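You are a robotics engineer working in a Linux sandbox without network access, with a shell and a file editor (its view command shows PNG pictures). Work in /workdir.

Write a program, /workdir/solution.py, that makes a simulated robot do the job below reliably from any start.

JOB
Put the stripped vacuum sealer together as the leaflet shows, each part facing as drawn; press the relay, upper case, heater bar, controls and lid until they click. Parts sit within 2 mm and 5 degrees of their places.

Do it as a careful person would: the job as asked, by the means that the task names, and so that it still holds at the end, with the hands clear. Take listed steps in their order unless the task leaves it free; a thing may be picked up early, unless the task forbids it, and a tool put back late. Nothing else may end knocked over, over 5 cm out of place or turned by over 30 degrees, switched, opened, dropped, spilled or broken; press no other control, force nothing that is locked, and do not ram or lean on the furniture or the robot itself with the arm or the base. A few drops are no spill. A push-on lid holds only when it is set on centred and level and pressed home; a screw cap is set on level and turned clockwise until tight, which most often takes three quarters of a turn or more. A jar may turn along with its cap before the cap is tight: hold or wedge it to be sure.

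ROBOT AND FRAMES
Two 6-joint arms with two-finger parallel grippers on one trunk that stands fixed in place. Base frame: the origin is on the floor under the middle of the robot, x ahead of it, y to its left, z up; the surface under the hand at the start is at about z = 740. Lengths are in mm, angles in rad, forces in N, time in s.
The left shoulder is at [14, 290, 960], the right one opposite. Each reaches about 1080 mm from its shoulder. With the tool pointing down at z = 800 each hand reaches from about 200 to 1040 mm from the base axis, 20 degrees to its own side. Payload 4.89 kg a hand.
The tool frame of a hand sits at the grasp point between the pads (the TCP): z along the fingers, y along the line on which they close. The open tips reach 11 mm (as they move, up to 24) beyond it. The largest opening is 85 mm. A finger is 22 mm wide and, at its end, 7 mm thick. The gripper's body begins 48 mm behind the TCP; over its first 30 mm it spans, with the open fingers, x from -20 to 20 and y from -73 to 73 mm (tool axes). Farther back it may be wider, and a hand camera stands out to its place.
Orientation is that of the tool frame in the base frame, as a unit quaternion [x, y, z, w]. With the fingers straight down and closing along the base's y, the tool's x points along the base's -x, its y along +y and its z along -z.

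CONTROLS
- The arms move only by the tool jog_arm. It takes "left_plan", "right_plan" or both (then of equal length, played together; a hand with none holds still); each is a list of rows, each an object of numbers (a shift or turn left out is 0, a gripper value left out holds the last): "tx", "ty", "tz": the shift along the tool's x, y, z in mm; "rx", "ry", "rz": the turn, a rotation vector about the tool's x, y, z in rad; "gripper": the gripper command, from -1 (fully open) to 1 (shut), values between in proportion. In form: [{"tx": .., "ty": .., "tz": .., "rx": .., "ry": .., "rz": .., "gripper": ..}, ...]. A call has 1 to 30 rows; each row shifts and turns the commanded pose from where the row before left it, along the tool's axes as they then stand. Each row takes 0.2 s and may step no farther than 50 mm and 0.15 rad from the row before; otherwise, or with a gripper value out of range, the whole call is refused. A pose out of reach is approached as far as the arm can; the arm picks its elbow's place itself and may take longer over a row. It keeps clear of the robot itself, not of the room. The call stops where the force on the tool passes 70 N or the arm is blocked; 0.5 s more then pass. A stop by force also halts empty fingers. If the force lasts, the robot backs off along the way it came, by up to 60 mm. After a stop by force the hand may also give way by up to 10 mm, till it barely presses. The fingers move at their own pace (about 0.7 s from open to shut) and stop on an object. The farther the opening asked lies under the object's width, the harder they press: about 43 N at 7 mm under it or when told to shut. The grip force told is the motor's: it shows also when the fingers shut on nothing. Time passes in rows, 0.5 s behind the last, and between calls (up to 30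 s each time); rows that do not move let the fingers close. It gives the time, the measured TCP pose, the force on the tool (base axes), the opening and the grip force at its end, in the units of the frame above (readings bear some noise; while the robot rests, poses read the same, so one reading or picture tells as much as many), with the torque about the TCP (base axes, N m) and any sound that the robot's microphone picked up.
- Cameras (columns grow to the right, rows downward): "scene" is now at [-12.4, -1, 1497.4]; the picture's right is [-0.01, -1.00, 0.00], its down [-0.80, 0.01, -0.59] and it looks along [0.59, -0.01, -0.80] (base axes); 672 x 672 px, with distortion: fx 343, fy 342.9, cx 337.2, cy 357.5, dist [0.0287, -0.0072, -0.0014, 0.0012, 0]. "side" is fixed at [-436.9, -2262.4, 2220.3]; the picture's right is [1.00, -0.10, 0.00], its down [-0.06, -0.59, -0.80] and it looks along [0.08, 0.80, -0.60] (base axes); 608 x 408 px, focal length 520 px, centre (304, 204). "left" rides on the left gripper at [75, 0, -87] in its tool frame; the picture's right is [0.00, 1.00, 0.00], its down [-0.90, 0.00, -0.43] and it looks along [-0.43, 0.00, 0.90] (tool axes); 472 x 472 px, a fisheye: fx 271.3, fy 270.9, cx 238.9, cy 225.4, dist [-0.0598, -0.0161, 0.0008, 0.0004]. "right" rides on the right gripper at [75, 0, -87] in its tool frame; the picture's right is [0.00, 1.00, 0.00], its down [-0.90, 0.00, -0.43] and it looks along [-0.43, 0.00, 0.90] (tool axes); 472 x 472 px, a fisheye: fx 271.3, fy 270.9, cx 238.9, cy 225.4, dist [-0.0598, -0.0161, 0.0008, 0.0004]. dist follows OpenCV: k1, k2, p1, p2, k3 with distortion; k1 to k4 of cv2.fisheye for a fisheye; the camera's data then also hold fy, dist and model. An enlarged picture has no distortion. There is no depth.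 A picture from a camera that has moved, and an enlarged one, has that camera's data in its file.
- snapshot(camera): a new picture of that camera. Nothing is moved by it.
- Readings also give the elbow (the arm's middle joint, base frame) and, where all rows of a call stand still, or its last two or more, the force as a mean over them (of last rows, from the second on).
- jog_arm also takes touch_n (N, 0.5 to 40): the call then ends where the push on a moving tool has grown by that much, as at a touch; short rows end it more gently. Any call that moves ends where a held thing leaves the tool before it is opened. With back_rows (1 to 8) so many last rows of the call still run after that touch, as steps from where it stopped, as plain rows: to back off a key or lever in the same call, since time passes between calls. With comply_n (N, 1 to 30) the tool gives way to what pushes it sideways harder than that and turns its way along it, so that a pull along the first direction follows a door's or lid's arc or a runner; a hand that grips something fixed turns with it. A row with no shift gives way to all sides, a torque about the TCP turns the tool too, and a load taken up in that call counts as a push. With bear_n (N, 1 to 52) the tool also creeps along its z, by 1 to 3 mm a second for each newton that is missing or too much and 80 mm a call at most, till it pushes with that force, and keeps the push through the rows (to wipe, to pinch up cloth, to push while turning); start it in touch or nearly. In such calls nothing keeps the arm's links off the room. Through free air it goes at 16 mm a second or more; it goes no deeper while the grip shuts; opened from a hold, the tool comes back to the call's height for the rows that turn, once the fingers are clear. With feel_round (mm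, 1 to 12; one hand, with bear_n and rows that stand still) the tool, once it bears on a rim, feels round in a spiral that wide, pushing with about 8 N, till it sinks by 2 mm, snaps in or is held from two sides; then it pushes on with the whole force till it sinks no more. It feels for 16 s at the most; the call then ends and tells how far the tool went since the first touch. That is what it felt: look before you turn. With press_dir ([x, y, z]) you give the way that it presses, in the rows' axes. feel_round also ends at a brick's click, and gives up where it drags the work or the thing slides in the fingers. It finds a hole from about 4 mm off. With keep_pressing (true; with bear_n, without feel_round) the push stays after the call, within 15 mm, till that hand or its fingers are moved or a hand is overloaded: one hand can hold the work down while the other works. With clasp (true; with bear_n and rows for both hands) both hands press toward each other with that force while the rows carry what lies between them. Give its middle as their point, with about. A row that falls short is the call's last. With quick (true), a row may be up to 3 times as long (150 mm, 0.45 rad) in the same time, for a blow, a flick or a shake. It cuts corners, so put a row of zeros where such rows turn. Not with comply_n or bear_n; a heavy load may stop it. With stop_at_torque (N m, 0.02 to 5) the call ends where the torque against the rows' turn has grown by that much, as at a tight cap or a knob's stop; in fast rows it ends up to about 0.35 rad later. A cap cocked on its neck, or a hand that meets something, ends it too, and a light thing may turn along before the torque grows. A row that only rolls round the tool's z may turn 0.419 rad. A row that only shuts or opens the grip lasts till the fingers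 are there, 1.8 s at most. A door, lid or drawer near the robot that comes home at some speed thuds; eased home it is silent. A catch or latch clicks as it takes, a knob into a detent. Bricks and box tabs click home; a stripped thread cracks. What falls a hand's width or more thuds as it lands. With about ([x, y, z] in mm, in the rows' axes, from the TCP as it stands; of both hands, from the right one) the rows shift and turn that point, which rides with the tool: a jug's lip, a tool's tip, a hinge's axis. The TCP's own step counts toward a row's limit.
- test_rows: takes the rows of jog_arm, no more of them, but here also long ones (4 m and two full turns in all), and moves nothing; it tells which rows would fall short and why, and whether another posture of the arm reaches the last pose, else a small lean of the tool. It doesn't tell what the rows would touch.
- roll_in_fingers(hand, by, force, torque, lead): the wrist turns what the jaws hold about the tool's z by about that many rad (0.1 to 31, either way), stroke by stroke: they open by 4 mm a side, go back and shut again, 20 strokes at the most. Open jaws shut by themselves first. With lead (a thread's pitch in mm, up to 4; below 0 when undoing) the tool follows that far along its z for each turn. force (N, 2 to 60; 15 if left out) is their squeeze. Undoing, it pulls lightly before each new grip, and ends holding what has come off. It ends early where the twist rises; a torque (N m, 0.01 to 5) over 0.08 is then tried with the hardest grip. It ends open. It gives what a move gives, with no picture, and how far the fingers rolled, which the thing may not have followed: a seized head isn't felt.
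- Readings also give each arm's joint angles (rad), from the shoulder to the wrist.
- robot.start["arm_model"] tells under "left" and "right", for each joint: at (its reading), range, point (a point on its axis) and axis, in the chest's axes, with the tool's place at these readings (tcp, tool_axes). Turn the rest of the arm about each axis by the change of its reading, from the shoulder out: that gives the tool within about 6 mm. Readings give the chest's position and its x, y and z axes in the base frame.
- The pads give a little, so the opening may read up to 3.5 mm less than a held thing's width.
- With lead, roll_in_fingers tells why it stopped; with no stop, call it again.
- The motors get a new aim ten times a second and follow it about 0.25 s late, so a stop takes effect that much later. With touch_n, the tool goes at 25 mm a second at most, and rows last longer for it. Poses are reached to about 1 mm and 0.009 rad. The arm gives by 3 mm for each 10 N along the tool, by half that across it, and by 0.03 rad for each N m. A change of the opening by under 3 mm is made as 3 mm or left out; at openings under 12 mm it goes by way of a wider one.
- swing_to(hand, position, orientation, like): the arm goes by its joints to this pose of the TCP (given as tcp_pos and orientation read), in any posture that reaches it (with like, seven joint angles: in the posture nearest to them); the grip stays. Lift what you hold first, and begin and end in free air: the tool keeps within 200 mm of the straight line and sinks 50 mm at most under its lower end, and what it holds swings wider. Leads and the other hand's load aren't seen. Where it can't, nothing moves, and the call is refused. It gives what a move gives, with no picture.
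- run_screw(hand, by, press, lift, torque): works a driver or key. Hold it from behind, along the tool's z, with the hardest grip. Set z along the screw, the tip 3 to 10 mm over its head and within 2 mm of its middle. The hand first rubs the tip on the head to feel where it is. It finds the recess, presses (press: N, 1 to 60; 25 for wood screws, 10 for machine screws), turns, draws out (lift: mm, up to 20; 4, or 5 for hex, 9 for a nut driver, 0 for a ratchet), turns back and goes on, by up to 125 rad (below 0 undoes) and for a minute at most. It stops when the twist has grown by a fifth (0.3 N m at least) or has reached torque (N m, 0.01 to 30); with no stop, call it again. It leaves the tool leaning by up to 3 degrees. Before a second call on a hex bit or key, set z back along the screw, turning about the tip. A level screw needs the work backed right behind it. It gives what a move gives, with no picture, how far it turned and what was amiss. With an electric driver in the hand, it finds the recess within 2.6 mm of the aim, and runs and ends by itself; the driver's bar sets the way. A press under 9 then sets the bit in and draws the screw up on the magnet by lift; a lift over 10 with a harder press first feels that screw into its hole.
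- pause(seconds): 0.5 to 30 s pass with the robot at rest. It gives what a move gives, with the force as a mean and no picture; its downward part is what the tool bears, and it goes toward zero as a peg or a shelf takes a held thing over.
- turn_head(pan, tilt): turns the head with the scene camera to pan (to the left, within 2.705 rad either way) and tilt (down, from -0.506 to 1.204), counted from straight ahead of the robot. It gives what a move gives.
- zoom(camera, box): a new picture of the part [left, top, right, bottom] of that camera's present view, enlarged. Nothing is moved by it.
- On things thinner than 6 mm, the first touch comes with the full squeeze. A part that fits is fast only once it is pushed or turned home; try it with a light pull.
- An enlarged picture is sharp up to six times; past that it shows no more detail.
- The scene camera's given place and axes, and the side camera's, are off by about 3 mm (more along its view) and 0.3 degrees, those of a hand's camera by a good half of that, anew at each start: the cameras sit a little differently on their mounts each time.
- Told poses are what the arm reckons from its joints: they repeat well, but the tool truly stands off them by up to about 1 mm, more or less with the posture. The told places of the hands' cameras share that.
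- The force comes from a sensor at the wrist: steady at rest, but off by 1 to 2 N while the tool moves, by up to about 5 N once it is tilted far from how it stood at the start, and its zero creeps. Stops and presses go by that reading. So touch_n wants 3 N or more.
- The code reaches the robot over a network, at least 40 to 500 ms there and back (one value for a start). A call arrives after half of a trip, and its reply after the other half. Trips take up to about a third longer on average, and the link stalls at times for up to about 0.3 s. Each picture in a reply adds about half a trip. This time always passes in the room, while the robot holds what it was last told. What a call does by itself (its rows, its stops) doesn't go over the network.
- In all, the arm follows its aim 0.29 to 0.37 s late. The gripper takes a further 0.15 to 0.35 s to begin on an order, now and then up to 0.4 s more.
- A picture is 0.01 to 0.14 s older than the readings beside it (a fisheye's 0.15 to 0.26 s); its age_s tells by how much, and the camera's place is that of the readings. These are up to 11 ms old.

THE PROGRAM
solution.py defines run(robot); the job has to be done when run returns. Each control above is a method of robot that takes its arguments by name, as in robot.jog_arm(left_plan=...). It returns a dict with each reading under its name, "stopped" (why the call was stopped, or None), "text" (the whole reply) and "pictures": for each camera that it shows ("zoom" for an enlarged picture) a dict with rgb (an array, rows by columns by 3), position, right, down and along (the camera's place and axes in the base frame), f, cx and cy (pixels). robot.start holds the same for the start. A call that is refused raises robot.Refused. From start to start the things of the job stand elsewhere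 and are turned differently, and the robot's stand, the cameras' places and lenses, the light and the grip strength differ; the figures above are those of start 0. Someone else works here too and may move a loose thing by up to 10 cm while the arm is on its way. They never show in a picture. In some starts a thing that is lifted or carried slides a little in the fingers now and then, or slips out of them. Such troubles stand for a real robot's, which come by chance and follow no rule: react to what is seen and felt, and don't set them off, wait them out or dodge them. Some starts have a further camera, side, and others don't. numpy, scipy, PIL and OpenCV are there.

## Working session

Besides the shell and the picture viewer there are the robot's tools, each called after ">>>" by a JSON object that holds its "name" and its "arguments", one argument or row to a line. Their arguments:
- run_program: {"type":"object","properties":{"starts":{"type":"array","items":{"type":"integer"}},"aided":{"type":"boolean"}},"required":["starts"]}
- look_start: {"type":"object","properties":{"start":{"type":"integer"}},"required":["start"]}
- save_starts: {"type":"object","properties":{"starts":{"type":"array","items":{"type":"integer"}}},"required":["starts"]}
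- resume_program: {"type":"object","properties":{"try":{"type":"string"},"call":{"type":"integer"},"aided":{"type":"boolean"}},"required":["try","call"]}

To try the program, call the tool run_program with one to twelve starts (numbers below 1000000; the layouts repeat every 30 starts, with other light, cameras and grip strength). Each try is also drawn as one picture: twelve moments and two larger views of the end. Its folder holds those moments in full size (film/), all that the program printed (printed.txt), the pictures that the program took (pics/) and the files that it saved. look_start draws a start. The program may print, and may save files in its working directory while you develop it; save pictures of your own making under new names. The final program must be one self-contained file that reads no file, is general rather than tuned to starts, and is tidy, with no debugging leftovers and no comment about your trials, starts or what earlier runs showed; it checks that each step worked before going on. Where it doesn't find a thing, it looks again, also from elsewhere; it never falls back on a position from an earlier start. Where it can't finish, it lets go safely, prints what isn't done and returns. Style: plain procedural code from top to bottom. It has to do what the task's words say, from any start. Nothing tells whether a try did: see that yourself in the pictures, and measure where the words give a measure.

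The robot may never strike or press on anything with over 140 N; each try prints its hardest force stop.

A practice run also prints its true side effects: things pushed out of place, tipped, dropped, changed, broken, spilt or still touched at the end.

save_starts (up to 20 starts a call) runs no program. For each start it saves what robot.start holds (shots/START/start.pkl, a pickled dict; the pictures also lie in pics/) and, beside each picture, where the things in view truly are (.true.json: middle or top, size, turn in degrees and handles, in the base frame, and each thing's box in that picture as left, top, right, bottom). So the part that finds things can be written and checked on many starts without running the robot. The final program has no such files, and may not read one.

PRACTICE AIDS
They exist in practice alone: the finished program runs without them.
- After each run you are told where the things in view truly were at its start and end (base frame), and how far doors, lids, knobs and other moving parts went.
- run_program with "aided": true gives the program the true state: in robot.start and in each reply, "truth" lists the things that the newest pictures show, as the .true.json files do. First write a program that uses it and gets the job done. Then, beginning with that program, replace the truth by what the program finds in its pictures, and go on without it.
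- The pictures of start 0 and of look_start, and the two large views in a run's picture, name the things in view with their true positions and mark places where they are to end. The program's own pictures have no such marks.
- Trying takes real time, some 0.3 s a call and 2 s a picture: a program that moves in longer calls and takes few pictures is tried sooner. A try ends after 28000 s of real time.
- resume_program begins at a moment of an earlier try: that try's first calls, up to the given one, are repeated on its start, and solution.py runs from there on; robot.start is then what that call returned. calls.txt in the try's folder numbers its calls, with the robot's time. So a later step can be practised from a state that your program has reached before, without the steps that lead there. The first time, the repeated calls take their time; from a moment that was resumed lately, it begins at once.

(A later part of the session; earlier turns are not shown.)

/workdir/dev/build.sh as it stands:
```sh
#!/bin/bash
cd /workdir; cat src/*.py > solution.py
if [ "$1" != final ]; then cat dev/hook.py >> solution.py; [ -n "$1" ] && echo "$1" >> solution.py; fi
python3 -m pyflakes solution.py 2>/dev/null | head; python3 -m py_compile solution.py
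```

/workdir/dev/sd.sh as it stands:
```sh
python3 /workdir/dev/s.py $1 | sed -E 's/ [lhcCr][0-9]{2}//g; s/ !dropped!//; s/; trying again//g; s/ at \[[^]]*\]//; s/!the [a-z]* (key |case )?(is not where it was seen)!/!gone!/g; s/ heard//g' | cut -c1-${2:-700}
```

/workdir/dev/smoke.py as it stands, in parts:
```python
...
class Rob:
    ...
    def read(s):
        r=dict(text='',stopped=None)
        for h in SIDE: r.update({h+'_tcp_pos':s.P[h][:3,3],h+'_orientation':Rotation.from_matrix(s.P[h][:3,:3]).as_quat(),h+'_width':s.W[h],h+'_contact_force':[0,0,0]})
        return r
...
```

>>> {"name": "resume_program", "arguments": {
  "try": "024_start8",
  "call": 375,
  "aided": true
}}

```text
start 8: the program ran to its end; ended at 2189 s after 657 calls; force stops 0; side effects: none; picture: runs/033_start8/film.png
truly, at the start (base frame, mm): lower case middle [512.0, 51.0, 754.0], turned 31.0 degrees; transformer middle [630.0, -194.0, 759.0], turned 19.0 degrees; small pump middle [741.0, -320.0, 757.0], turned 16.0 degrees; air valve middle [736.0, -152.0, 757.0], turned -128.0 degrees; air filter middle [540.0, -113.0, 750.0], turned -178.0 degrees; air pipe middle [730.0, -221.0, 748.0], turned 95.0 degrees; control board middle [609.0, -300.0, 748.0], turned 180.0 degrees; drip tray middle [717.0, 391.0, 747.0], turned -3.0 degrees; oblong gasket middle [720.0, 504.0, 746.0], turned -177.0 degrees; relay middle [817.0, -351.0, 747.0], turned -28.0 degrees; upper case middle [793.0, 35.0, 766.0], turned -90.0 degrees; heater bar middle [759.0, 436.0, 746.0], turned -4.0 degrees; lid catch middle [905.0, -216.0, 746.0], turned 18.0 degrees; lid catch middle [966.0, -227.0, 746.0], turned -177.0 degrees; green key top middle [775.0, -166.0,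 747.0], turned 113.0 degrees; orange key top middle [923.0, -289.0, 747.0], turned -6.0 degrees
truly, at the end (base frame, mm): lower case middle [510.0, 50.0, 754.0], turned 31.0 degrees; drip tray middle [522.0, 32.0, 781.0], turned 32.0 degrees; oblong gasket middle [521.0, 32.0, 784.0], turned -149.0 degrees; upper case middle [510.0, 50.0, 786.0], turned 31.0 degrees; heater bar middle [539.0, 3.0, 780.0], turned 31.0 degrees; lid catch middle [905.0, -216.0, 746.0], turned 18.0 degrees; lid catch middle [966.0, -227.0, 746.0], turned -177.0 degrees; green key top middle [775.0, -166.0, 747.0], turned 113.0 degrees; orange key top middle [923.0, -289.0, 747.0], turned -6.0 degrees; blue key top middle [493.0, -156.0, 747.0], turned 1.0 degrees; display module middle [491.0, -341.0, 746.0], turned 92.0 degrees; timer knob middle [445.0, 16.0, 799.0], turned -165.0 degrees; dark lid middle [577.0, 294.0, 752.0], turned -163.0 degrees; white box front wall middle [470.0, 653.0, 741.0], turned to -0.0 degrees (shut 90.0, open 0.0); white box wall top middle [470.0, 625.0, 741.0], turned to -0.0 degrees (shut 90.0, open 0.0); white box left front ear middle [354.0, 651.0, 741.0], turned to -0.0 degrees (shut 90.0, open 0.0)
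truly, parts that move: white box front wall turns from 90 (shut) to 0 (open) degrees: -0 at the start, -0 to -0 on the way, -0 at the end; white box wall top turns from 90 (shut) to 0 (open) degrees: -0 at the start, -0 to -0 on the way, -0 at the end; white box left front ear turns from 90 (shut) to 0 (open) degrees: -0 at the start, -0 to -0 on the way, -0 at the end; white box right front ear turns from 90 (shut) to 0 (open) degrees: -0 at the start, -0 to -0 on the way, -0 at the end; white box inner wall turns from 90 (shut) to 0 (open) degrees: 0 at the start, 0 to 0 on the way, 0 at the end
Not fitted: knob, catch, catch, blue key, orange key, green key, display, lid
```

>>> {"name": "resume_program", "arguments": {
  "try": "024_start4",
  "call": 736,
  "aided": true
}}

```text
start 4: the program ran to its end; ended at 4085 s after 1131 calls; force stops 0; side effects: none; picture: runs/034_start4/film.png
truly, at the start (base frame, mm): lower case middle [519.0, -16.0, 754.0], turned -91.0 degrees; transformer middle [399.0, -158.0, 759.0], turned 114.0 degrees; small pump middle [620.0, -322.0, 757.0], turned -23.0 degrees; air valve middle [338.0, -229.0, 757.0], turned -135.0 degrees; air filter middle [751.0, -340.0, 750.0], turned -89.0 degrees; air pipe middle [625.0, -235.0, 748.0], turned -66.0 degrees; control board middle [859.0, -340.0, 748.0], turned -18.0 degrees; drip tray middle [612.0, 338.0, 747.0], turned 0.0 degrees; oblong gasket middle [596.0, 291.0, 746.0], turned 3.0 degrees; relay middle [511.0, -256.0, 747.0], turned -151.0 degrees; upper case middle [692.0, 2.0, 766.0], turned -91.0 degrees; heater bar middle [506.0, 435.0, 746.0], turned -18.0 degrees; lid catch middle [433.0, -287.0, 746.0], turned 64.0 degrees; lid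 catch middle [520.0, -199.0, 746.0], turned -24.0 degrees; green key top middle [558.0, -434.0, 747.0], turned -14.0 degrees; orange key top middle [606.0, -384.0, 747.0], turned -177.0 degrees
truly, at the end (base frame, mm): lower case middle [518.0, -16.0, 754.0], turned -91.0 degrees; drip tray middle [498.0, -15.0, 781.0], turned 89.0 degrees; oblong gasket middle [498.0, -16.0, 784.0], turned -91.0 degrees; upper case middle [518.0, -16.0, 786.0], turned -91.0 degrees; heater bar middle [463.0, -15.0, 780.0], turned -91.0 degrees; lid catch middle [486.0, -144.0, 783.0], turned -91.0 degrees; lid catch middle [491.0, 114.0, 783.0], turned -91.0 degrees; green key top middle [560.0, -48.0, 804.0], turned 89.0 degrees; orange key top middle [559.0, -83.0, 804.0], turned 89.0 degrees; blue key top middle [558.0, -118.0, 804.0], turned 88.0 degrees; display module middle [561.0, 14.0, 804.0], turned -91.0 degrees; timer knob middle [562.0, 81.0, 810.0], turned -14.0 degrees; dark lid middle [590.0, 160.0, 756.0], turned -17.0 degrees; white box middle [370.0, 708.0, 741.0], turned 0.0 degrees; white box front wall middle [370.0, 603.0, 741.0], turned to -0.0 degrees (shut 90.0, open 0.0); white box right side middle [485.0, 708.0, 741.0], turned to 0.0 degrees (shut 90.0, open 0.0)
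truly, parts that move: white box front wall turns from 90 (shut) to 0 (open) degrees: -0 at the start, -0 to -0 on the way, -0 at the end; white box right side turns from 90 (shut) to 0 (open) degrees: 0 at the start, 0 to 0 on the way, 0 at the end; white box inner wall turns from 90 (shut) to 0 (open) degrees: 0 at the start, 0 to 0 on the way, 0 at the end; white box wall top turns from 90 (shut) to 0 (open) degrees: -0 at the start, -0 to -0 on the way, -0 at the end; white box right front ear turns from 90 (shut) to 0 (open) degrees: -0 at the start, -0 to -0 on the way, -0 at the end
Not fitted: lid
```

```bash
cd /workdir; cat > dev/sq.sh <<'EOF'
for r in "${@:2}"; do bash /workdir/dev/sd.sh $r 2500 | grep -E '^#|!|end' | sed -E 's/ s[0-9]{2}//g; s/the (left|right) hand was stopped on its way/stop/g; s/ k[0-9.]+//g; s/the [a-z ]* was not between the fingers/miss/g; s/the [a-z ]* lies elsewhere/else/g; s/the [a-z ]* needed more room/PUSH/g; s/the [a-z ]* could not be taken up/giveup/g; s/ !\? all in place True!//g; s/ P[lr]t[0-9]( P[lr]t[0-9])? T/ turn/g' | cut -c1-$1; done
EOF
bash dev/sq.sh 600 033 034
```

```text
# 033_start8
tray@375: T !DROP case! SURVEY Plf183 Plf192 !stop! Prf195 Prf190 !stop! Plf200 Plf197 !PUSH! Prf60 Prf60 T Pls26 Pls26 T !stop! Pls56 Pls56 T >1.0 >0.2 [-0.4] [-0.0]
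heater@528: T !DROP case! SURVEY Plf56 Plf42 T T >13.7 >1.9 >1.9 SNAP [-0.1]
gasket@613: T THUD !DROP table! SURVEY T >2.6 >1.6 >-2.3 [-0.7] [-0.6]
knob@677: Prs42 Prs42 T !DROP case! SURVEY no  knob SURVEY no  knob SURVEY Plf42 !else! Prf42 !else! Plf58 Plf143 !stop! Prf144 Prf49 !miss! Plf846 Plf54 !PUSH! Prf50 !else! Plf47 !else! Prf330 !else! Plf53 Plf53 !miss! SURVEY Prf56 !else! Prf76 Prf83 !miss! SURVEY Plf61 !else! Prf55 Prf432 !giveup! Plf48 Plf55 !miss! SURVEY Plf65 !else! Prf80 !gone! SURVEY Plf68 !else! Prf82 Prf440 !stop! Plf437 Plf512 !stop! Prf520 Prf487 !stop! Plf483 Plf512 !stop! Prf531 Prf466 !giveup!
end 951 s real, 1032 calls, 116 views
# 034_start4
knob@736: T !DROP case! SURVEY no  knob SURVEY no  knob Plf41 Plf40 !miss! SURVEY Prf78 Prf41 !miss! Prf45 Prt3 !stop! Prt45 Prf57 T turn turn T >15.7 >2.6 SNAP >-2.1
catch@902: Prf41 Prf41 T turn T !DROP case! SURVEY Prt30 Prt21 !the right hand cannot get there! Plf70 Plf70 T turn T >13.2 >1.5 SNAP >-0.2
catch@1026: Prt22 turn T !DROP table! SURVEY turn turn T >12.6 >1.1 SNAP >-0.2
blue key@1130: T !DROP case! SURVEY Prf40 s !gone! Plf45 Plf48 T turn turn T >10.2 SNAP >0.1
orange key@1246: T THUD !DROP table! SURVEY Prf40 T turn T >10.0 >5.0 >9.8 >4.8 SNAP >0.3
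green key@1336: Prf46 Prf46 T T !DROP table! SURVEY Prf70 turn turn T >9.8 >5.4 >10.2 >5.4 SNAP >0.5
display@1435: T !DROP case! SURVEY no  display Prf47 Prf40 !miss! SURVEY no  display Plf511 Plf55 T turn turn T >10.4 >1.9 SNAP >-0.9
lid@1566: T !DROP case! SURVEY no  lid SURVEY no  lid SURVEY no  lid SURVEY no  lid SURVEY no  lid Plf812 Plf726 !stop! Prf732 Prf971 !stop! Prf984 Prf1028 !stop! Prf1064 Prf1108 !stop! Plf1120 Plf757 !stop! Prf775 Prf938 !giveup! SURVEY no  lid SURVEY no  lid Plf750 !else! Prf1270 Prf1076 !stop! Plf1075 Plf1064 !stop! Prf1088 Prf1142 !PUSH! Plf1115 Plf1120 !the left hand did not reach its aim! Prs1123 Prf1302 !stop! Prf1315 Prs1296 !giveup!
end 1407 s real, 1867 calls, 216 views
```

```bash
cd /workdir; awk '/== lid/{f=1} f' runs/034_start4/log.txt | grep -E 'believe|DROP|sightings' | head -14 | cut -c1-200; awk '/== knob/{f=1} f' runs/033_start8/log.txt | grep -E 'believe|DROP|sightings' | head -10 | cut -c1-200
```

```text
     sightings v164 ['0.57', '0.32', '0.29', '0.25']
     sightings v167 ['0.66', '0.52', '0.52', '0.43', '0.40', '0.40']
 HITCH DROP case at [547. 104. 864.]
     sightings v172 ['0.08', '0.07', '0.07', '0.07', '0.07', '0.07'] [592.4 158.3 738.9 | 11.8 0.8 134.4] [([486.0, -145.0, 783.0], -91.0, 0), ([490.0, 113.0, 783.0], -91.0, 0), ([581.0, 149.0, 774.0]
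  believe None
     sightings v173 ['0.24', '0.24', '0.24', '0.23', '0.23', '0.22'] [582.1 142.6 726.6 | 5.3 -0.7 -30.9] [([486.0, -145.0, 783.0], -91.0, 0), ([490.0, 113.0, 783.0], -91.0, 0), ([581.0, 149.0, 774.0]
  believe None
     sightings v174 ['0.08', '0.08', '0.08', '0.07', '0.07', '0.07'] [585.8 142.5 761.0 | -2.8 10.1 -29.4] [([486.0, -145.0, 783.0], -91.0, 0), ([490.0, 113.0, 783.0], -91.0, 0), ([581.0, 149.0, 774.0
  believe None
     sightings v175 ['0.08', '0.07', '0.06', '0.06', '0.06', '0.05'] [486.3 94.9 772.3 | -1.8 8.2 -64.1] [([486.0, -145.0, 783.0], -91.0, 0), ([490.0, 113.0, 783.0], -91.0, 0), ([581.0, 149.0, 774.0],
  believe None
     sightings v176 ['0.09', '0.08', '0.08', '0.08', '0.07', '0.07'] [590.1 158.8 741.2 | 5.1 -0.6 133.5] [([486.0, -145.0, 783.0], -91.0, 0), ([490.0, 113.0, 783.0], -91.0, 0), ([581.0, 149.0, 774.0]
  believe None
     sightings v177 ['0.07', '0.06', '0.06', '0.06', '0.06', '0.06'] [497.7 -19.3 797.7 | -11.2 -1.6 -84.2] [([486.0, -145.0, 783.0], -91.0, 0), ([490.0, 113.0, 783.0], -91.0, 0), ([581.0, 149.0, 774.
     sightings v65 ['0.63']
 HITCH DROP case at [407.  36. 856.]
     sightings v68 ['0.15', '0.15', '0.15', '0.14', '0.14', '0.14'] [593.1 69.0 799.6 | 88.0 19.9 52.2] [([445.0, 16.0, 799.0], -165.0, 64)]
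  believe None
     sightings v69 ['0.26', '0.22', '0.21', '0.21', '0.20', '0.19'] [282.0 117.7 752.0 | 90.0 0.0 -5.0] [([445.0, 16.0, 799.0], -165.0, 64)]
  believe None
     sightings v70 ['0.17', '0.15', '0.14', '0.14', '0.14', '0.14'] [586.7 65.2 800.3 | 91.8 -0.1 48.6] [([445.0, 16.0, 799.0], -165.0, 64)]
  believe None
     sightings v71 ['0.15', '0.14', '0.13', '0.13', '0.13', '0.13'] [640.6 94.8 793.2 | 102.6 18.7 -50.6] [([445.0, 16.0, 799.0], -165.0, 64)]
  believe None
```

```bash
cd /workdir; grep -E 'sightings v173' runs/034_start4/log.txt | cut -c200-; python3 dev/v.py 034 173r,175r 2 1.1; cp pics/m.png pics/m1.png;  python3 dev/v.py 033 69r,71r 2 1.1; python3 -c "
import cv2,numpy as np
cv2.imwrite('pics/m.png',np.vstack([cv2.imread('pics/m1.png'),cv2.imread('pics/m.png')]))"
```

```text
], -27.0, 51), ([523.0, -490.0, 796.0], -90.0, 0)]
```

View /workdir/pics/m.png

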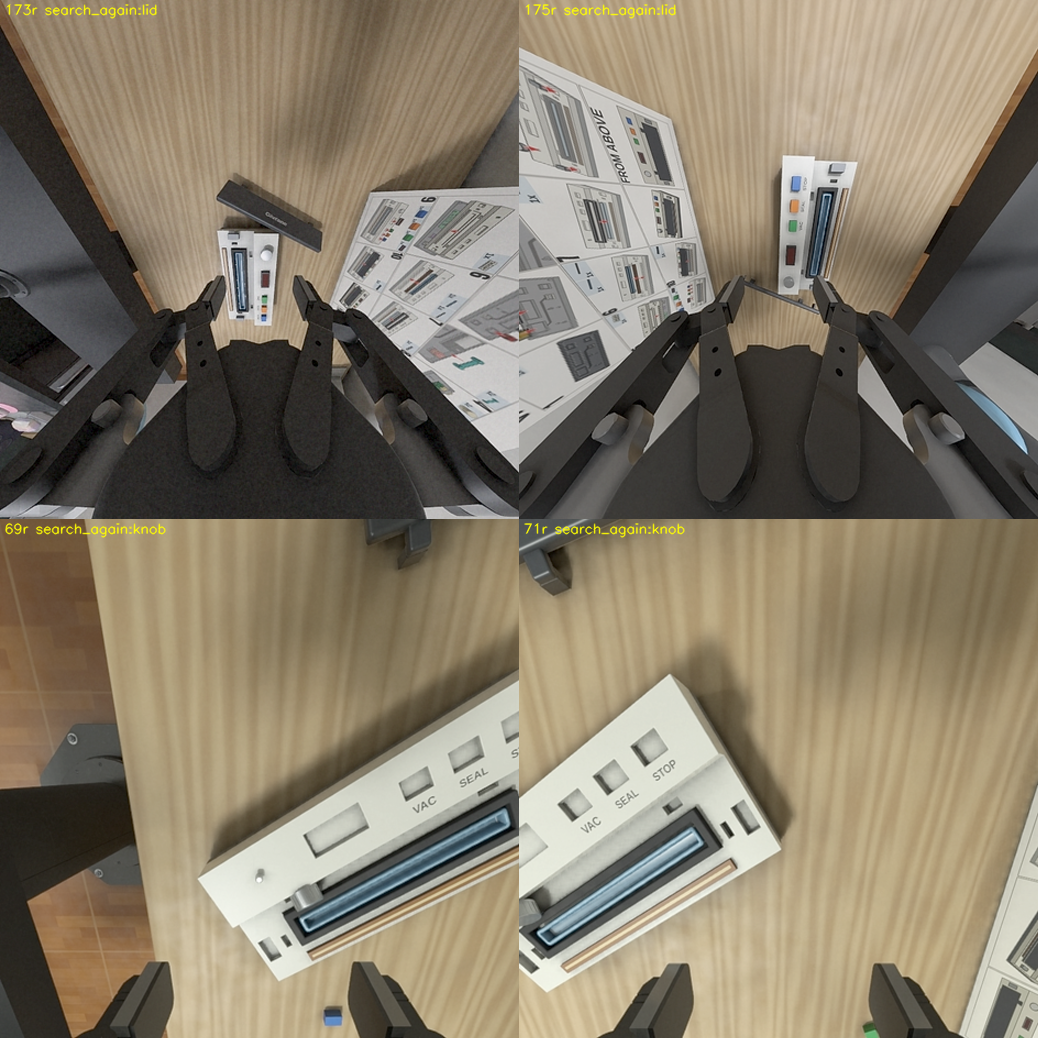

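```bash
cd /workdir; bash dev/build.sh; python3 -c "
import os; os.chdir('/tmp'); exec(open('/workdir/solution.py').read()); print('ok')"; grep -c DROP solution.py
```

```text
ok
0
```

```bash
cd /workdir && bash dev/build.sh && python3 -m py_compile solution.py && wc -l solution.py src/*.py dev/src/*.py 2>/dev/null; ls dev; ls runs | tail -5
```

```text
  2015 solution.py
   331 src/a_geom.py
   108 src/b_parts.py
   248 src/c_find.py
   232 src/d_hand.py
   298 src/e_table.py
   402 src/f_pick.py
   309 src/g_seat.py
  3943 total
a1.py
a2.py
a3.py
a4.py
b1.py
b2.py
b3.py
ba.py
build.sh
c1.py
c2.py
c3.py
c4.py
d1.py
d2.py
d3.py
d4.py
d5.py
d6.py
drop.py
dropbuild.sh
e1.py
e2.py
e3.py
e4.py
e5.py
e6.py
ed.py
f1.py
f2.py
f3.py
f4.py
hook.py
lib.py
m1.py
m10.py
m11.py
m12.py
m2.py
m3.pkl
m3.py
m4.py
m5.py
m6.py
m7.py
m8.py
m9.py
mont.py
p1.py
q.py
r1.py
rect.py
res.py
s.py
sd.sh
smoke.py
sq.sh
t1.py
upto.py
v.py
w.py
w2.py
w3.py
w4.py
w5.py
x1.py
x2.py
xlib.py
030_start8
031_start2
032_start4
033_start8
034_start4
```

>>> {"name": "run_program", "arguments": {
  "starts": [10,11,12,13,14,15]
}}

```text
start 10: the program ran to its end; ended at 1142 s after 529 calls; force stops 0; side effects: none; picture: runs/035_start10/film.png
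truly, at the start (base frame, mm): lower case middle [562.0, 53.0, 754.0], turned -103.0 degrees; transformer middle [691.0, -178.0, 759.0], turned 11.0 degrees; small pump middle [771.0, -213.0, 757.0], turned 102.0 degrees; air valve middle [894.0, -341.0, 757.0], turned 52.0 degrees; air filter middle [644.0, -266.0, 750.0], turned -109.0 degrees; air pipe middle [938.0, -258.0, 748.0], turned 102.0 degrees; control board middle [841.0, -197.0, 748.0], turned -86.0 degrees; drip tray middle [677.0, 367.0, 747.0], turned -168.0 degrees; oblong gasket middle [700.0, 533.0, 746.0], turned 5.0 degrees; relay middle [783.0, -315.0, 747.0], turned -90.0 degrees; upper case middle [770.0, 50.0, 766.0], turned -85.0 degrees; heater bar middle [710.0, 438.0, 746.0], turned -2.0 degrees; lid catch middle [827.0, -343.0, 746.0], turned -106.0 degrees; lid catch middle [624.0, -197.0, 746.0], turned 164.0 degrees; green key top middle [524.0, -257.0, 747.0], turned 46.0 degrees; orange key top middle [469.0, -328.0, 747.0], turned 44.0 degrees
truly, at the end (base frame, mm): lower case middle [563.0, 54.0, 754.0], turned -103.0 degrees; transformer middle [623.0, 136.0, 765.0], turned 77.0 degrees; small pump middle [603.0, 45.0, 763.0], turned -103.0 degrees; air valve middle [582.0, -42.0, 763.0], turned 77.0 degrees; air filter middle [517.0, -38.0, 756.0], turned -107.0 degrees; air pipe middle [589.0, -13.0, 781.0], turned 77.0 degrees; control board middle [550.0, 110.0, 759.0], turned -103.0 degrees; drip tray middle [543.0, 59.0, 781.0], turned -103.0 degrees; oblong gasket middle [543.0, 58.0, 784.0], turned 77.0 degrees; relay middle [528.0, 13.0, 756.0], turned -103.0 degrees; upper case middle [563.0, 54.0, 786.0], turned -103.0 degrees; heater bar middle [510.0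, 66.0, 780.0], turned 77.0 degrees; lid catch middle [505.0, -65.0, 783.0], turned 77.0 degrees; lid catch middle [563.0, 186.0, 783.0], turned -102.0 degrees; green key top middle [597.0, 13.0, 804.0], turned 77.0 degrees; orange key top middle [589.0, -21.0, 804.0], turned 77.0 degrees
The sealer is put together.

start 11: the program ran to its end; ended at 1136 s after 590 calls; force stops 0; side effects: none; picture: runs/035_start11/film.png
truly, at the start (base frame, mm): lower case middle [582.0, -3.0, 754.0], turned -99.0 degrees; transformer middle [709.0, -279.0, 759.0], turned -88.0 degrees; small pump middle [436.0, -300.0, 757.0], turned 102.0 degrees; air valve middle [640.0, -310.0, 757.0], turned -12.0 degrees; air filter middle [694.0, -343.0, 750.0], turned 28.0 degrees; air pipe middle [825.0, -207.0, 748.0], turned 147.0 degrees; control board middle [914.0, -275.0, 748.0], turned 80.0 degrees; drip tray middle [778.0, 483.0, 747.0], turned -4.0 degrees; oblong gasket middle [692.0, 293.0, 746.0], turned -8.0 degrees; relay middle [544.0, -433.0, 747.0], turned -70.0 degrees; upper case middle [796.0, -12.0, 766.0], turned -89.0 degrees; heater bar middle [528.0, 389.0, 746.0], turned -160.0 degrees; lid catch middle [813.0, -311.0, 746.0], turned -155.0 degrees; lid catch middle [585.0, -195.0, 746.0], turned 72.0 degrees; green key top middle [639.0, -227.0, 747.0], turned 130.0 degrees; orange key top middle [495.0, -252.0, 747.0], turned 79.0 degrees
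truly, at the end (base frame, mm): lower case middle [582.0, -2.0, 754.0], turned -99.0 degrees; transformer middle [637.0, 83.0, 765.0], turned -99.0 degrees; small pump middle [622.0, -9.0, 763.0], turned -99.0 degrees; air valve middle [607.0, -98.0, 763.0], turned 81.0 degrees; air filter middle [542.0, -97.0, 756.0], turned 31.0 degrees; air pipe middle [612.0, -68.0, 781.0], turned 80.0 degrees; control board middle [567.0, 53.0, 759.0], turned 81.0 degrees; drip tray middle [562.0, 1.0, 781.0], turned -99.0 degrees; oblong gasket middle [561.0, 2.0, 784.0], turned -99.0 degrees; relay middle [550.0, -46.0, 756.0], turned 81.0 degrees; upper case middle [582.0, -2.0, 786.0], turned -99.0 degrees; heater bar middle [528.0, 7.0, 780.0], turned -99.0 degrees; lid catch middle [532.0, -125.0, 783.0], turned 81.0 degrees; lid catch middle [574.0, 130.0, 783.0], turned 81.0 degrees; green key top middle [619.0, -41.0, 804.0], turned 81.0 degrees; orange key top middle [613.0, -75.0, 804.0], turned 81.0 degrees
the blue key is not where it was seen; trying again
The sealer is put together.

start 12: the program ran to its end; ended at 1389 s after 631 calls; force stops 0; side effects: none; picture: runs/035_start12/film.png
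truly, at the start (base frame, mm): lower case middle [626.0, 131.0, 754.0], turned -90.0 degrees; transformer middle [679.0, -227.0, 759.0], turned 156.0 degrees; small pump middle [679.0, -295.0, 757.0], turned 172.0 degrees; air valve middle [552.0, -78.0, 757.0], turned -175.0 degrees; air filter middle [840.0, -74.0, 750.0], turned 73.0 degrees; air pipe middle [776.0, -87.0, 748.0], turned -119.0 degrees; control board middle [805.0, -171.0, 748.0], turned -174.0 degrees; drip tray middle [577.0, 484.0, 747.0], turned 19.0 degrees; oblong gasket middle [796.0, 547.0, 746.0], turned 1.0 degrees; relay middle [522.0, -170.0, 747.0], turned -107.0 degrees; upper case middle [786.0, 150.0, 766.0], turned -86.0 degrees; heater bar middle [822.0, 409.0, 746.0], turned 5.0 degrees; lid catch middle [843.0, -245.0, 746.0], turned 136.0 degrees; lid catch middle [707.0, -171.0, 746.0], turned 124.0 degrees; green key top middle [667.0, -32.0, 747.0], turned -3.0 degrees; orange key top middle [532.0, -228.0, 747.0], turned 45.0 degrees
truly, at the end (base frame, mm): lower case middle [627.0, 131.0, 754.0], turned -90.0 degrees; transformer middle [667.0, 224.0, 765.0], turned -90.0 degrees; small pump middle [667.0, 131.0, 763.0], turned -90.0 degrees; air valve middle [666.0, 41.0, 763.0], turned -90.0 degrees; air filter middle [601.0, 32.0, 756.0], turned 70.0 degrees; air pipe middle [666.0, 71.0, 781.0], turned -90.0 degrees; control board middle [602.0, 184.0, 759.0], turned -90.0 degrees; drip tray middle [606.0, 131.0, 781.0], turned 89.0 degrees; oblong gasket middle [605.0, 132.0, 784.0], turned -90.0 degrees; relay middle [601.0, 83.0, 756.0], turned -91.0 degrees; upper case middle [627.0, 131.0, 786.0], turned -90.0 degrees; heater bar middle [572.0, 132.0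, 780.0], turned -90.0 degrees; lid catch middle [596.0, 2.0, 783.0], turned -90.0 degrees; lid catch middle [598.0, 260.0, 783.0], turned 89.0 degrees; green key top middle [668.0, 99.0, 804.0], turned 90.0 degrees; orange key top middle [668.0, 64.0, 804.0], turned 90.0 degrees
the right hand was stopped on its way; trying again
the right hand was stopped on its way; trying again
the pump needed more room; trying again
the right hand was stopped on its way; trying again
The sealer is put together.

start 13: the program ran to its end; ended at 925 s after 449 calls; force stops 0; side effects: none; picture: runs/035_start13/film.png
truly, at the start (base frame, mm): lower case middle [612.0, 36.0, 754.0], turned -171.0 degrees; transformer middle [612.0, -337.0, 759.0], turned 0.0 degrees; small pump middle [544.0, -157.0, 757.0], turned 120.0 degrees; air valve middle [709.0, -161.0, 757.0], turned -98.0 degrees; air filter middle [731.0, -308.0, 750.0], turned -123.0 degrees; air pipe middle [649.0, -178.0, 748.0], turned 94.0 degrees; control board middle [798.0, -240.0, 748.0], turned 9.0 degrees; drip tray middle [617.0, 438.0, 747.0], turned 9.0 degrees; oblong gasket middle [698.0, 315.0, 746.0], turned 1.0 degrees; relay middle [868.0, -372.0, 747.0], turned 120.0 degrees; upper case middle [843.0, -15.0, 766.0], turned -90.0 degrees; heater bar middle [706.0, 386.0, 746.0], turned 6.0 degrees; lid catch middle [585.0, -265.0, 746.0], turned 140.0 degrees; lid catch middle [762.0, -414.0, 746.0], turned -168.0 degrees; green key top middle [630.0, -251.0, 747.0], turned 24.0 degrees; orange key top middle [613.0, -190.0, 747.0], turned -31.0 degrees
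truly, at the end (base frame, mm): lower case middle [612.0, 36.0, 754.0], turned -171.0 degrees; transformer middle [710.0, 12.0, 765.0], turned 10.0 degrees; small pump middle [619.0, -3.0, 763.0], turned -171.0 degrees; air valve middle [530.0, -17.0, 763.0], turned -170.0 degrees; air filter middle [509.0, 45.0, 756.0], turned -118.0 degrees; air pipe middle [560.0, -12.0, 781.0], turned 10.0 degrees; control board middle [659.0, 69.0, 759.0], turned 9.0 degrees; drip tray middle [617.0, 438.0, 747.0], turned 9.0 degrees; oblong gasket middle [698.0, 315.0, 746.0], turned 1.0 degrees; relay middle [561.0, 53.0, 756.0], turned 10.0 degrees; upper case middle [843.0, -15.0, 766.0], turned -90.0 degrees; heater bar middle [706.0, 386.0, 746.0], turned 6.0 degrees; lid catch middle [585.0, -265.0, 746.0], turned 140.0 degrees; lid catch middle [762.0, -414.0, 746.0], turned -168.0 degrees; green key top middle [630.0, -251.0, 747.0], turned 24.0 degrees; orange key top middle [613.0, -190.0, 747.0], turned -31.0 degrees
the right hand cannot get there; trying again
the left hand cannot get there; trying again
the right hand cannot get there; trying again
the left hand cannot get there; trying again
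the right hand cannot get there; trying again
the left hand cannot get there; trying again
the right hand cannot get there; trying again
the left hand cannot get there; trying again
the right hand cannot get there; trying again
the left hand cannot get there; trying again
the right hand cannot get there; trying again
the left hand cannot get there; trying again
the right hand cannot get there; trying again
the left hand cannot get there; trying again
the right hand cannot get there; trying again
the left hand cannot get there; trying again
the right hand cannot get there; trying again
the left hand cannot get there; trying again
the right hand cannot get there; trying again
the left hand cannot get there; trying again
the right hand cannot get there; trying again
the left hand cannot get there; trying again
the right hand cannot get there; trying again
the left hand cannot get there; trying again
Not fitted: upper case, tray, heater, gasket, knob, catch, catch, blue key, orange key, green key, display, lid

start 14: the program ran to its end; ended at 1171 s after 605 calls; force stops 0; side effects: none; picture: runs/035_start14/film.png
truly, at the start (base frame, mm): lower case middle [466.0, 22.0, 754.0], turned 144.0 degrees; transformer middle [618.0, -259.0, 759.0], turned -149.0 degrees; small pump middle [659.0, -164.0, 757.0], turned -98.0 degrees; air valve middle [860.0, -226.0, 757.0], turned -106.0 degrees; air filter middle [541.0, -218.0, 750.0], turned -144.0 degrees; air pipe middle [620.0, -326.0, 748.0], turned -12.0 degrees; control board middle [782.0, -185.0, 748.0], turned -95.0 degrees; drip tray middle [545.0, 548.0, 747.0], turned -159.0 degrees; oblong gasket middle [650.0, 333.0, 746.0], turned 2.0 degrees; relay middle [748.0, -301.0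, 747.0], turned 139.0 degrees; upper case middle [733.0, 46.0, 766.0], turned -92.0 degrees; heater bar middle [774.0, 430.0, 746.0], turned 162.0 degrees; lid catch middle [453.0, -168.0, 746.0], turned 129.0 degrees; lid catch middle [521.0, -164.0, 746.0], turned -15.0 degrees; green key top middle [483.0, -326.0, 747.0], turned 92.0 degrees; orange key top middle [604.0, -193.0, 747.0], turned 52.0 degrees
truly, at the end (base frame, mm): lower case middle [465.0, 24.0, 754.0], turned 144.0 degrees; transformer middle [516.0, -64.0, 765.0], turned 144.0 degrees; small pump middle [442.0, -9.0, 763.0], turned 144.0 degrees; air valve middle [370.0, 45.0, 763.0], turned -36.0 degrees; air filter middle [400.0, 103.0, 756.0], turned -146.0 degrees; air pipe middle [394.0, 27.0, 781.0], turned -37.0 degrees; control board middle [522.0, 13.0, 759.0], turned -36.0 degrees; drip tray middle [478.0, 40.0, 781.0], turned 144.0 degrees; oblong gasket middle [478.0, 41.0, 784.0], turned -36.0 degrees; relay middle [442.0, 72.0, 756.0], turned -36.0 degrees; upper case middle [465.0, 24.0, 786.0], turned 144.0 degrees; heater bar middle [498.0, 68.0, 780.0], turned 144.0 degrees; lid catch middle [379.0, 124.0, 783.0], turned 144.0 degrees; lid catch middle [587.0, -29.0, 783.0], turned 144.0 degrees; green key top middle [415.0, 9.0, 804.0], turned 144.0 degrees; orange key top middle [387.0, 30.0, 804.0], turned 144.0 degrees
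the tray is not home; trying again
the left hand cannot get there; trying again
The sealer is put together.

start 15: the program ran to its end; ended at 1189 s after 602 calls; force stops 0; side effects: none; picture: runs/035_start15/film.png
truly, at the start (base frame, mm): lower case middle [431.0, 110.0, 754.0], turned 28.0 degrees; transformer middle [359.0, -72.0, 759.0], turned -80.0 degrees; small pump middle [460.0, -45.0, 757.0], turned -4.0 degrees; air valve middle [314.0, -152.0, 757.0], turned -62.0 degrees; air filter middle [301.0, -258.0, 750.0], turned 21.0 degrees; air pipe middle [592.0, -134.0, 748.0], turned 36.0 degrees; control board middle [715.0, -125.0, 748.0], turned -8.0 degrees; drip tray middle [526.0, 475.0, 747.0], turned 7.0 degrees; oblong gasket middle [605.0, 410.0, 746.0], turned -7.0 degrees; relay middle [607.0, -230.0, 747.0], turned -125.0 degrees; upper case middle [677.0, 80.0, 766.0], turned -89.0 degrees; heater bar middle [711.0, 546.0, 746.0], turned 43.0 degrees; lid catch middle [562.0, -260.0, 746.0], turned 22.0 degrees; lid catch middle [464.0, -186.0, 746.0], turned -13.0 degrees; green key top middle [767.0, -219.0, 747.0], turned -87.0 degrees; orange key top middle [548.0, -304.0, 747.0], turned -43.0 degrees
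truly, at the end (base frame, mm): lower case middle [431.0, 110.0, 754.0], turned 28.0 degrees; transformer middle [330.0, 102.0, 765.0], turned -152.0 degrees; small pump middle [413.0, 146.0, 763.0], turned 28.0 degrees; air valve middle [492.0, 188.0, 763.0], turned 28.0 degrees; air filter middle [531.0, 135.0, 756.0], turned 27.0 degrees; air pipe middle [466.0, 174.0, 781.0], turned 28.0 degrees; control board middle [397.0, 64.0, 759.0], turned 28.0 degrees; drip tray middle [441.0, 92.0, 781.0], turned 28.0 degrees; oblong gasket middle [440.0, 92.0, 784.0], turned 28.0 degrees; relay middle [485.0, 110.0, 756.0], turned 28.0 degrees; upper case middle [431.0, 110.0, 786.0], turned 28.0 degrees; heater bar middle [456.0, 62.0, 780.0], turned 28.0 degrees; lid catch middle [559.0, 143.0, 783.0], turned 28.0 degrees; lid catch middle [330.0, 24.0, 783.0], turned 28.0 degrees; green key top middle [440.0, 162.0, 804.0], turned -152.0 degrees; orange key top middle [471.0, 179.0, 804.0], turned 27.0 degrees
the left hand was stopped on its way; trying again
the left hand was stopped on its way; trying again
The sealer is put together.
```

```bash
cd /workdir && bash dev/sq.sh 200 035 | head -150
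```

```text
# 035_start10
end 832 s real, 529 calls, 135 views
# 035_start11
blue key@450: !gone! SURVEY Prt10 T >10.0 SNAP >0.1
lid@558: T >12.0 >4.2 SNAP >-6.7
end 895 s real, 590 calls, 149 views
# 035_start12
pump@51: Prf572 Prf670 !stop! Prf742 Prf742 !stop! Prf814 Prf771 !PUSH! Plf52 Plf52 T T >10.7 >0.0 [-0.1]
transformer@117: T !stop! SURVEY T >5.2 >-0.1 [-0.5]
upper case@274: T >13.5 >1.2 SNAP >-0.4
end 985 s real, 631 calls, 149 views
# 035_start13
upper case@213: Prf47 !the right hand cannot get there! Plf47 !the left hand cannot get there! Prf59 !the right hand cannot get there! Plf60 !the left hand cannot get there! Prf101 !the right hand can
end 907 s real, 449 calls, 120 views
# 035_start14
tray@222: Plf44 Plf44 T T >3.3 >3.5 >2.3 [0.7] [4.3] !the tray is not home! Plf79 T T >1.7 >0.2 [0.5] [0.3]
catch@452: turn !the left hand cannot get there! T >13.9 >1.5 SNAP >-1.6
lid@575: T >12.4 >2.3 SNAP >-6.9
end 898 s real, 605 calls, 149 views
# 035_start15
pump@49: T !stop! SURVEY T >11.4 >-0.4 [0.4]
upper case@225: T !stop! SURVEY no  upper case Pls7730 Pls7701 T >11.3 >0.9 SNAP >-0.3
end 1034 s real, 602 calls, 152 views
```

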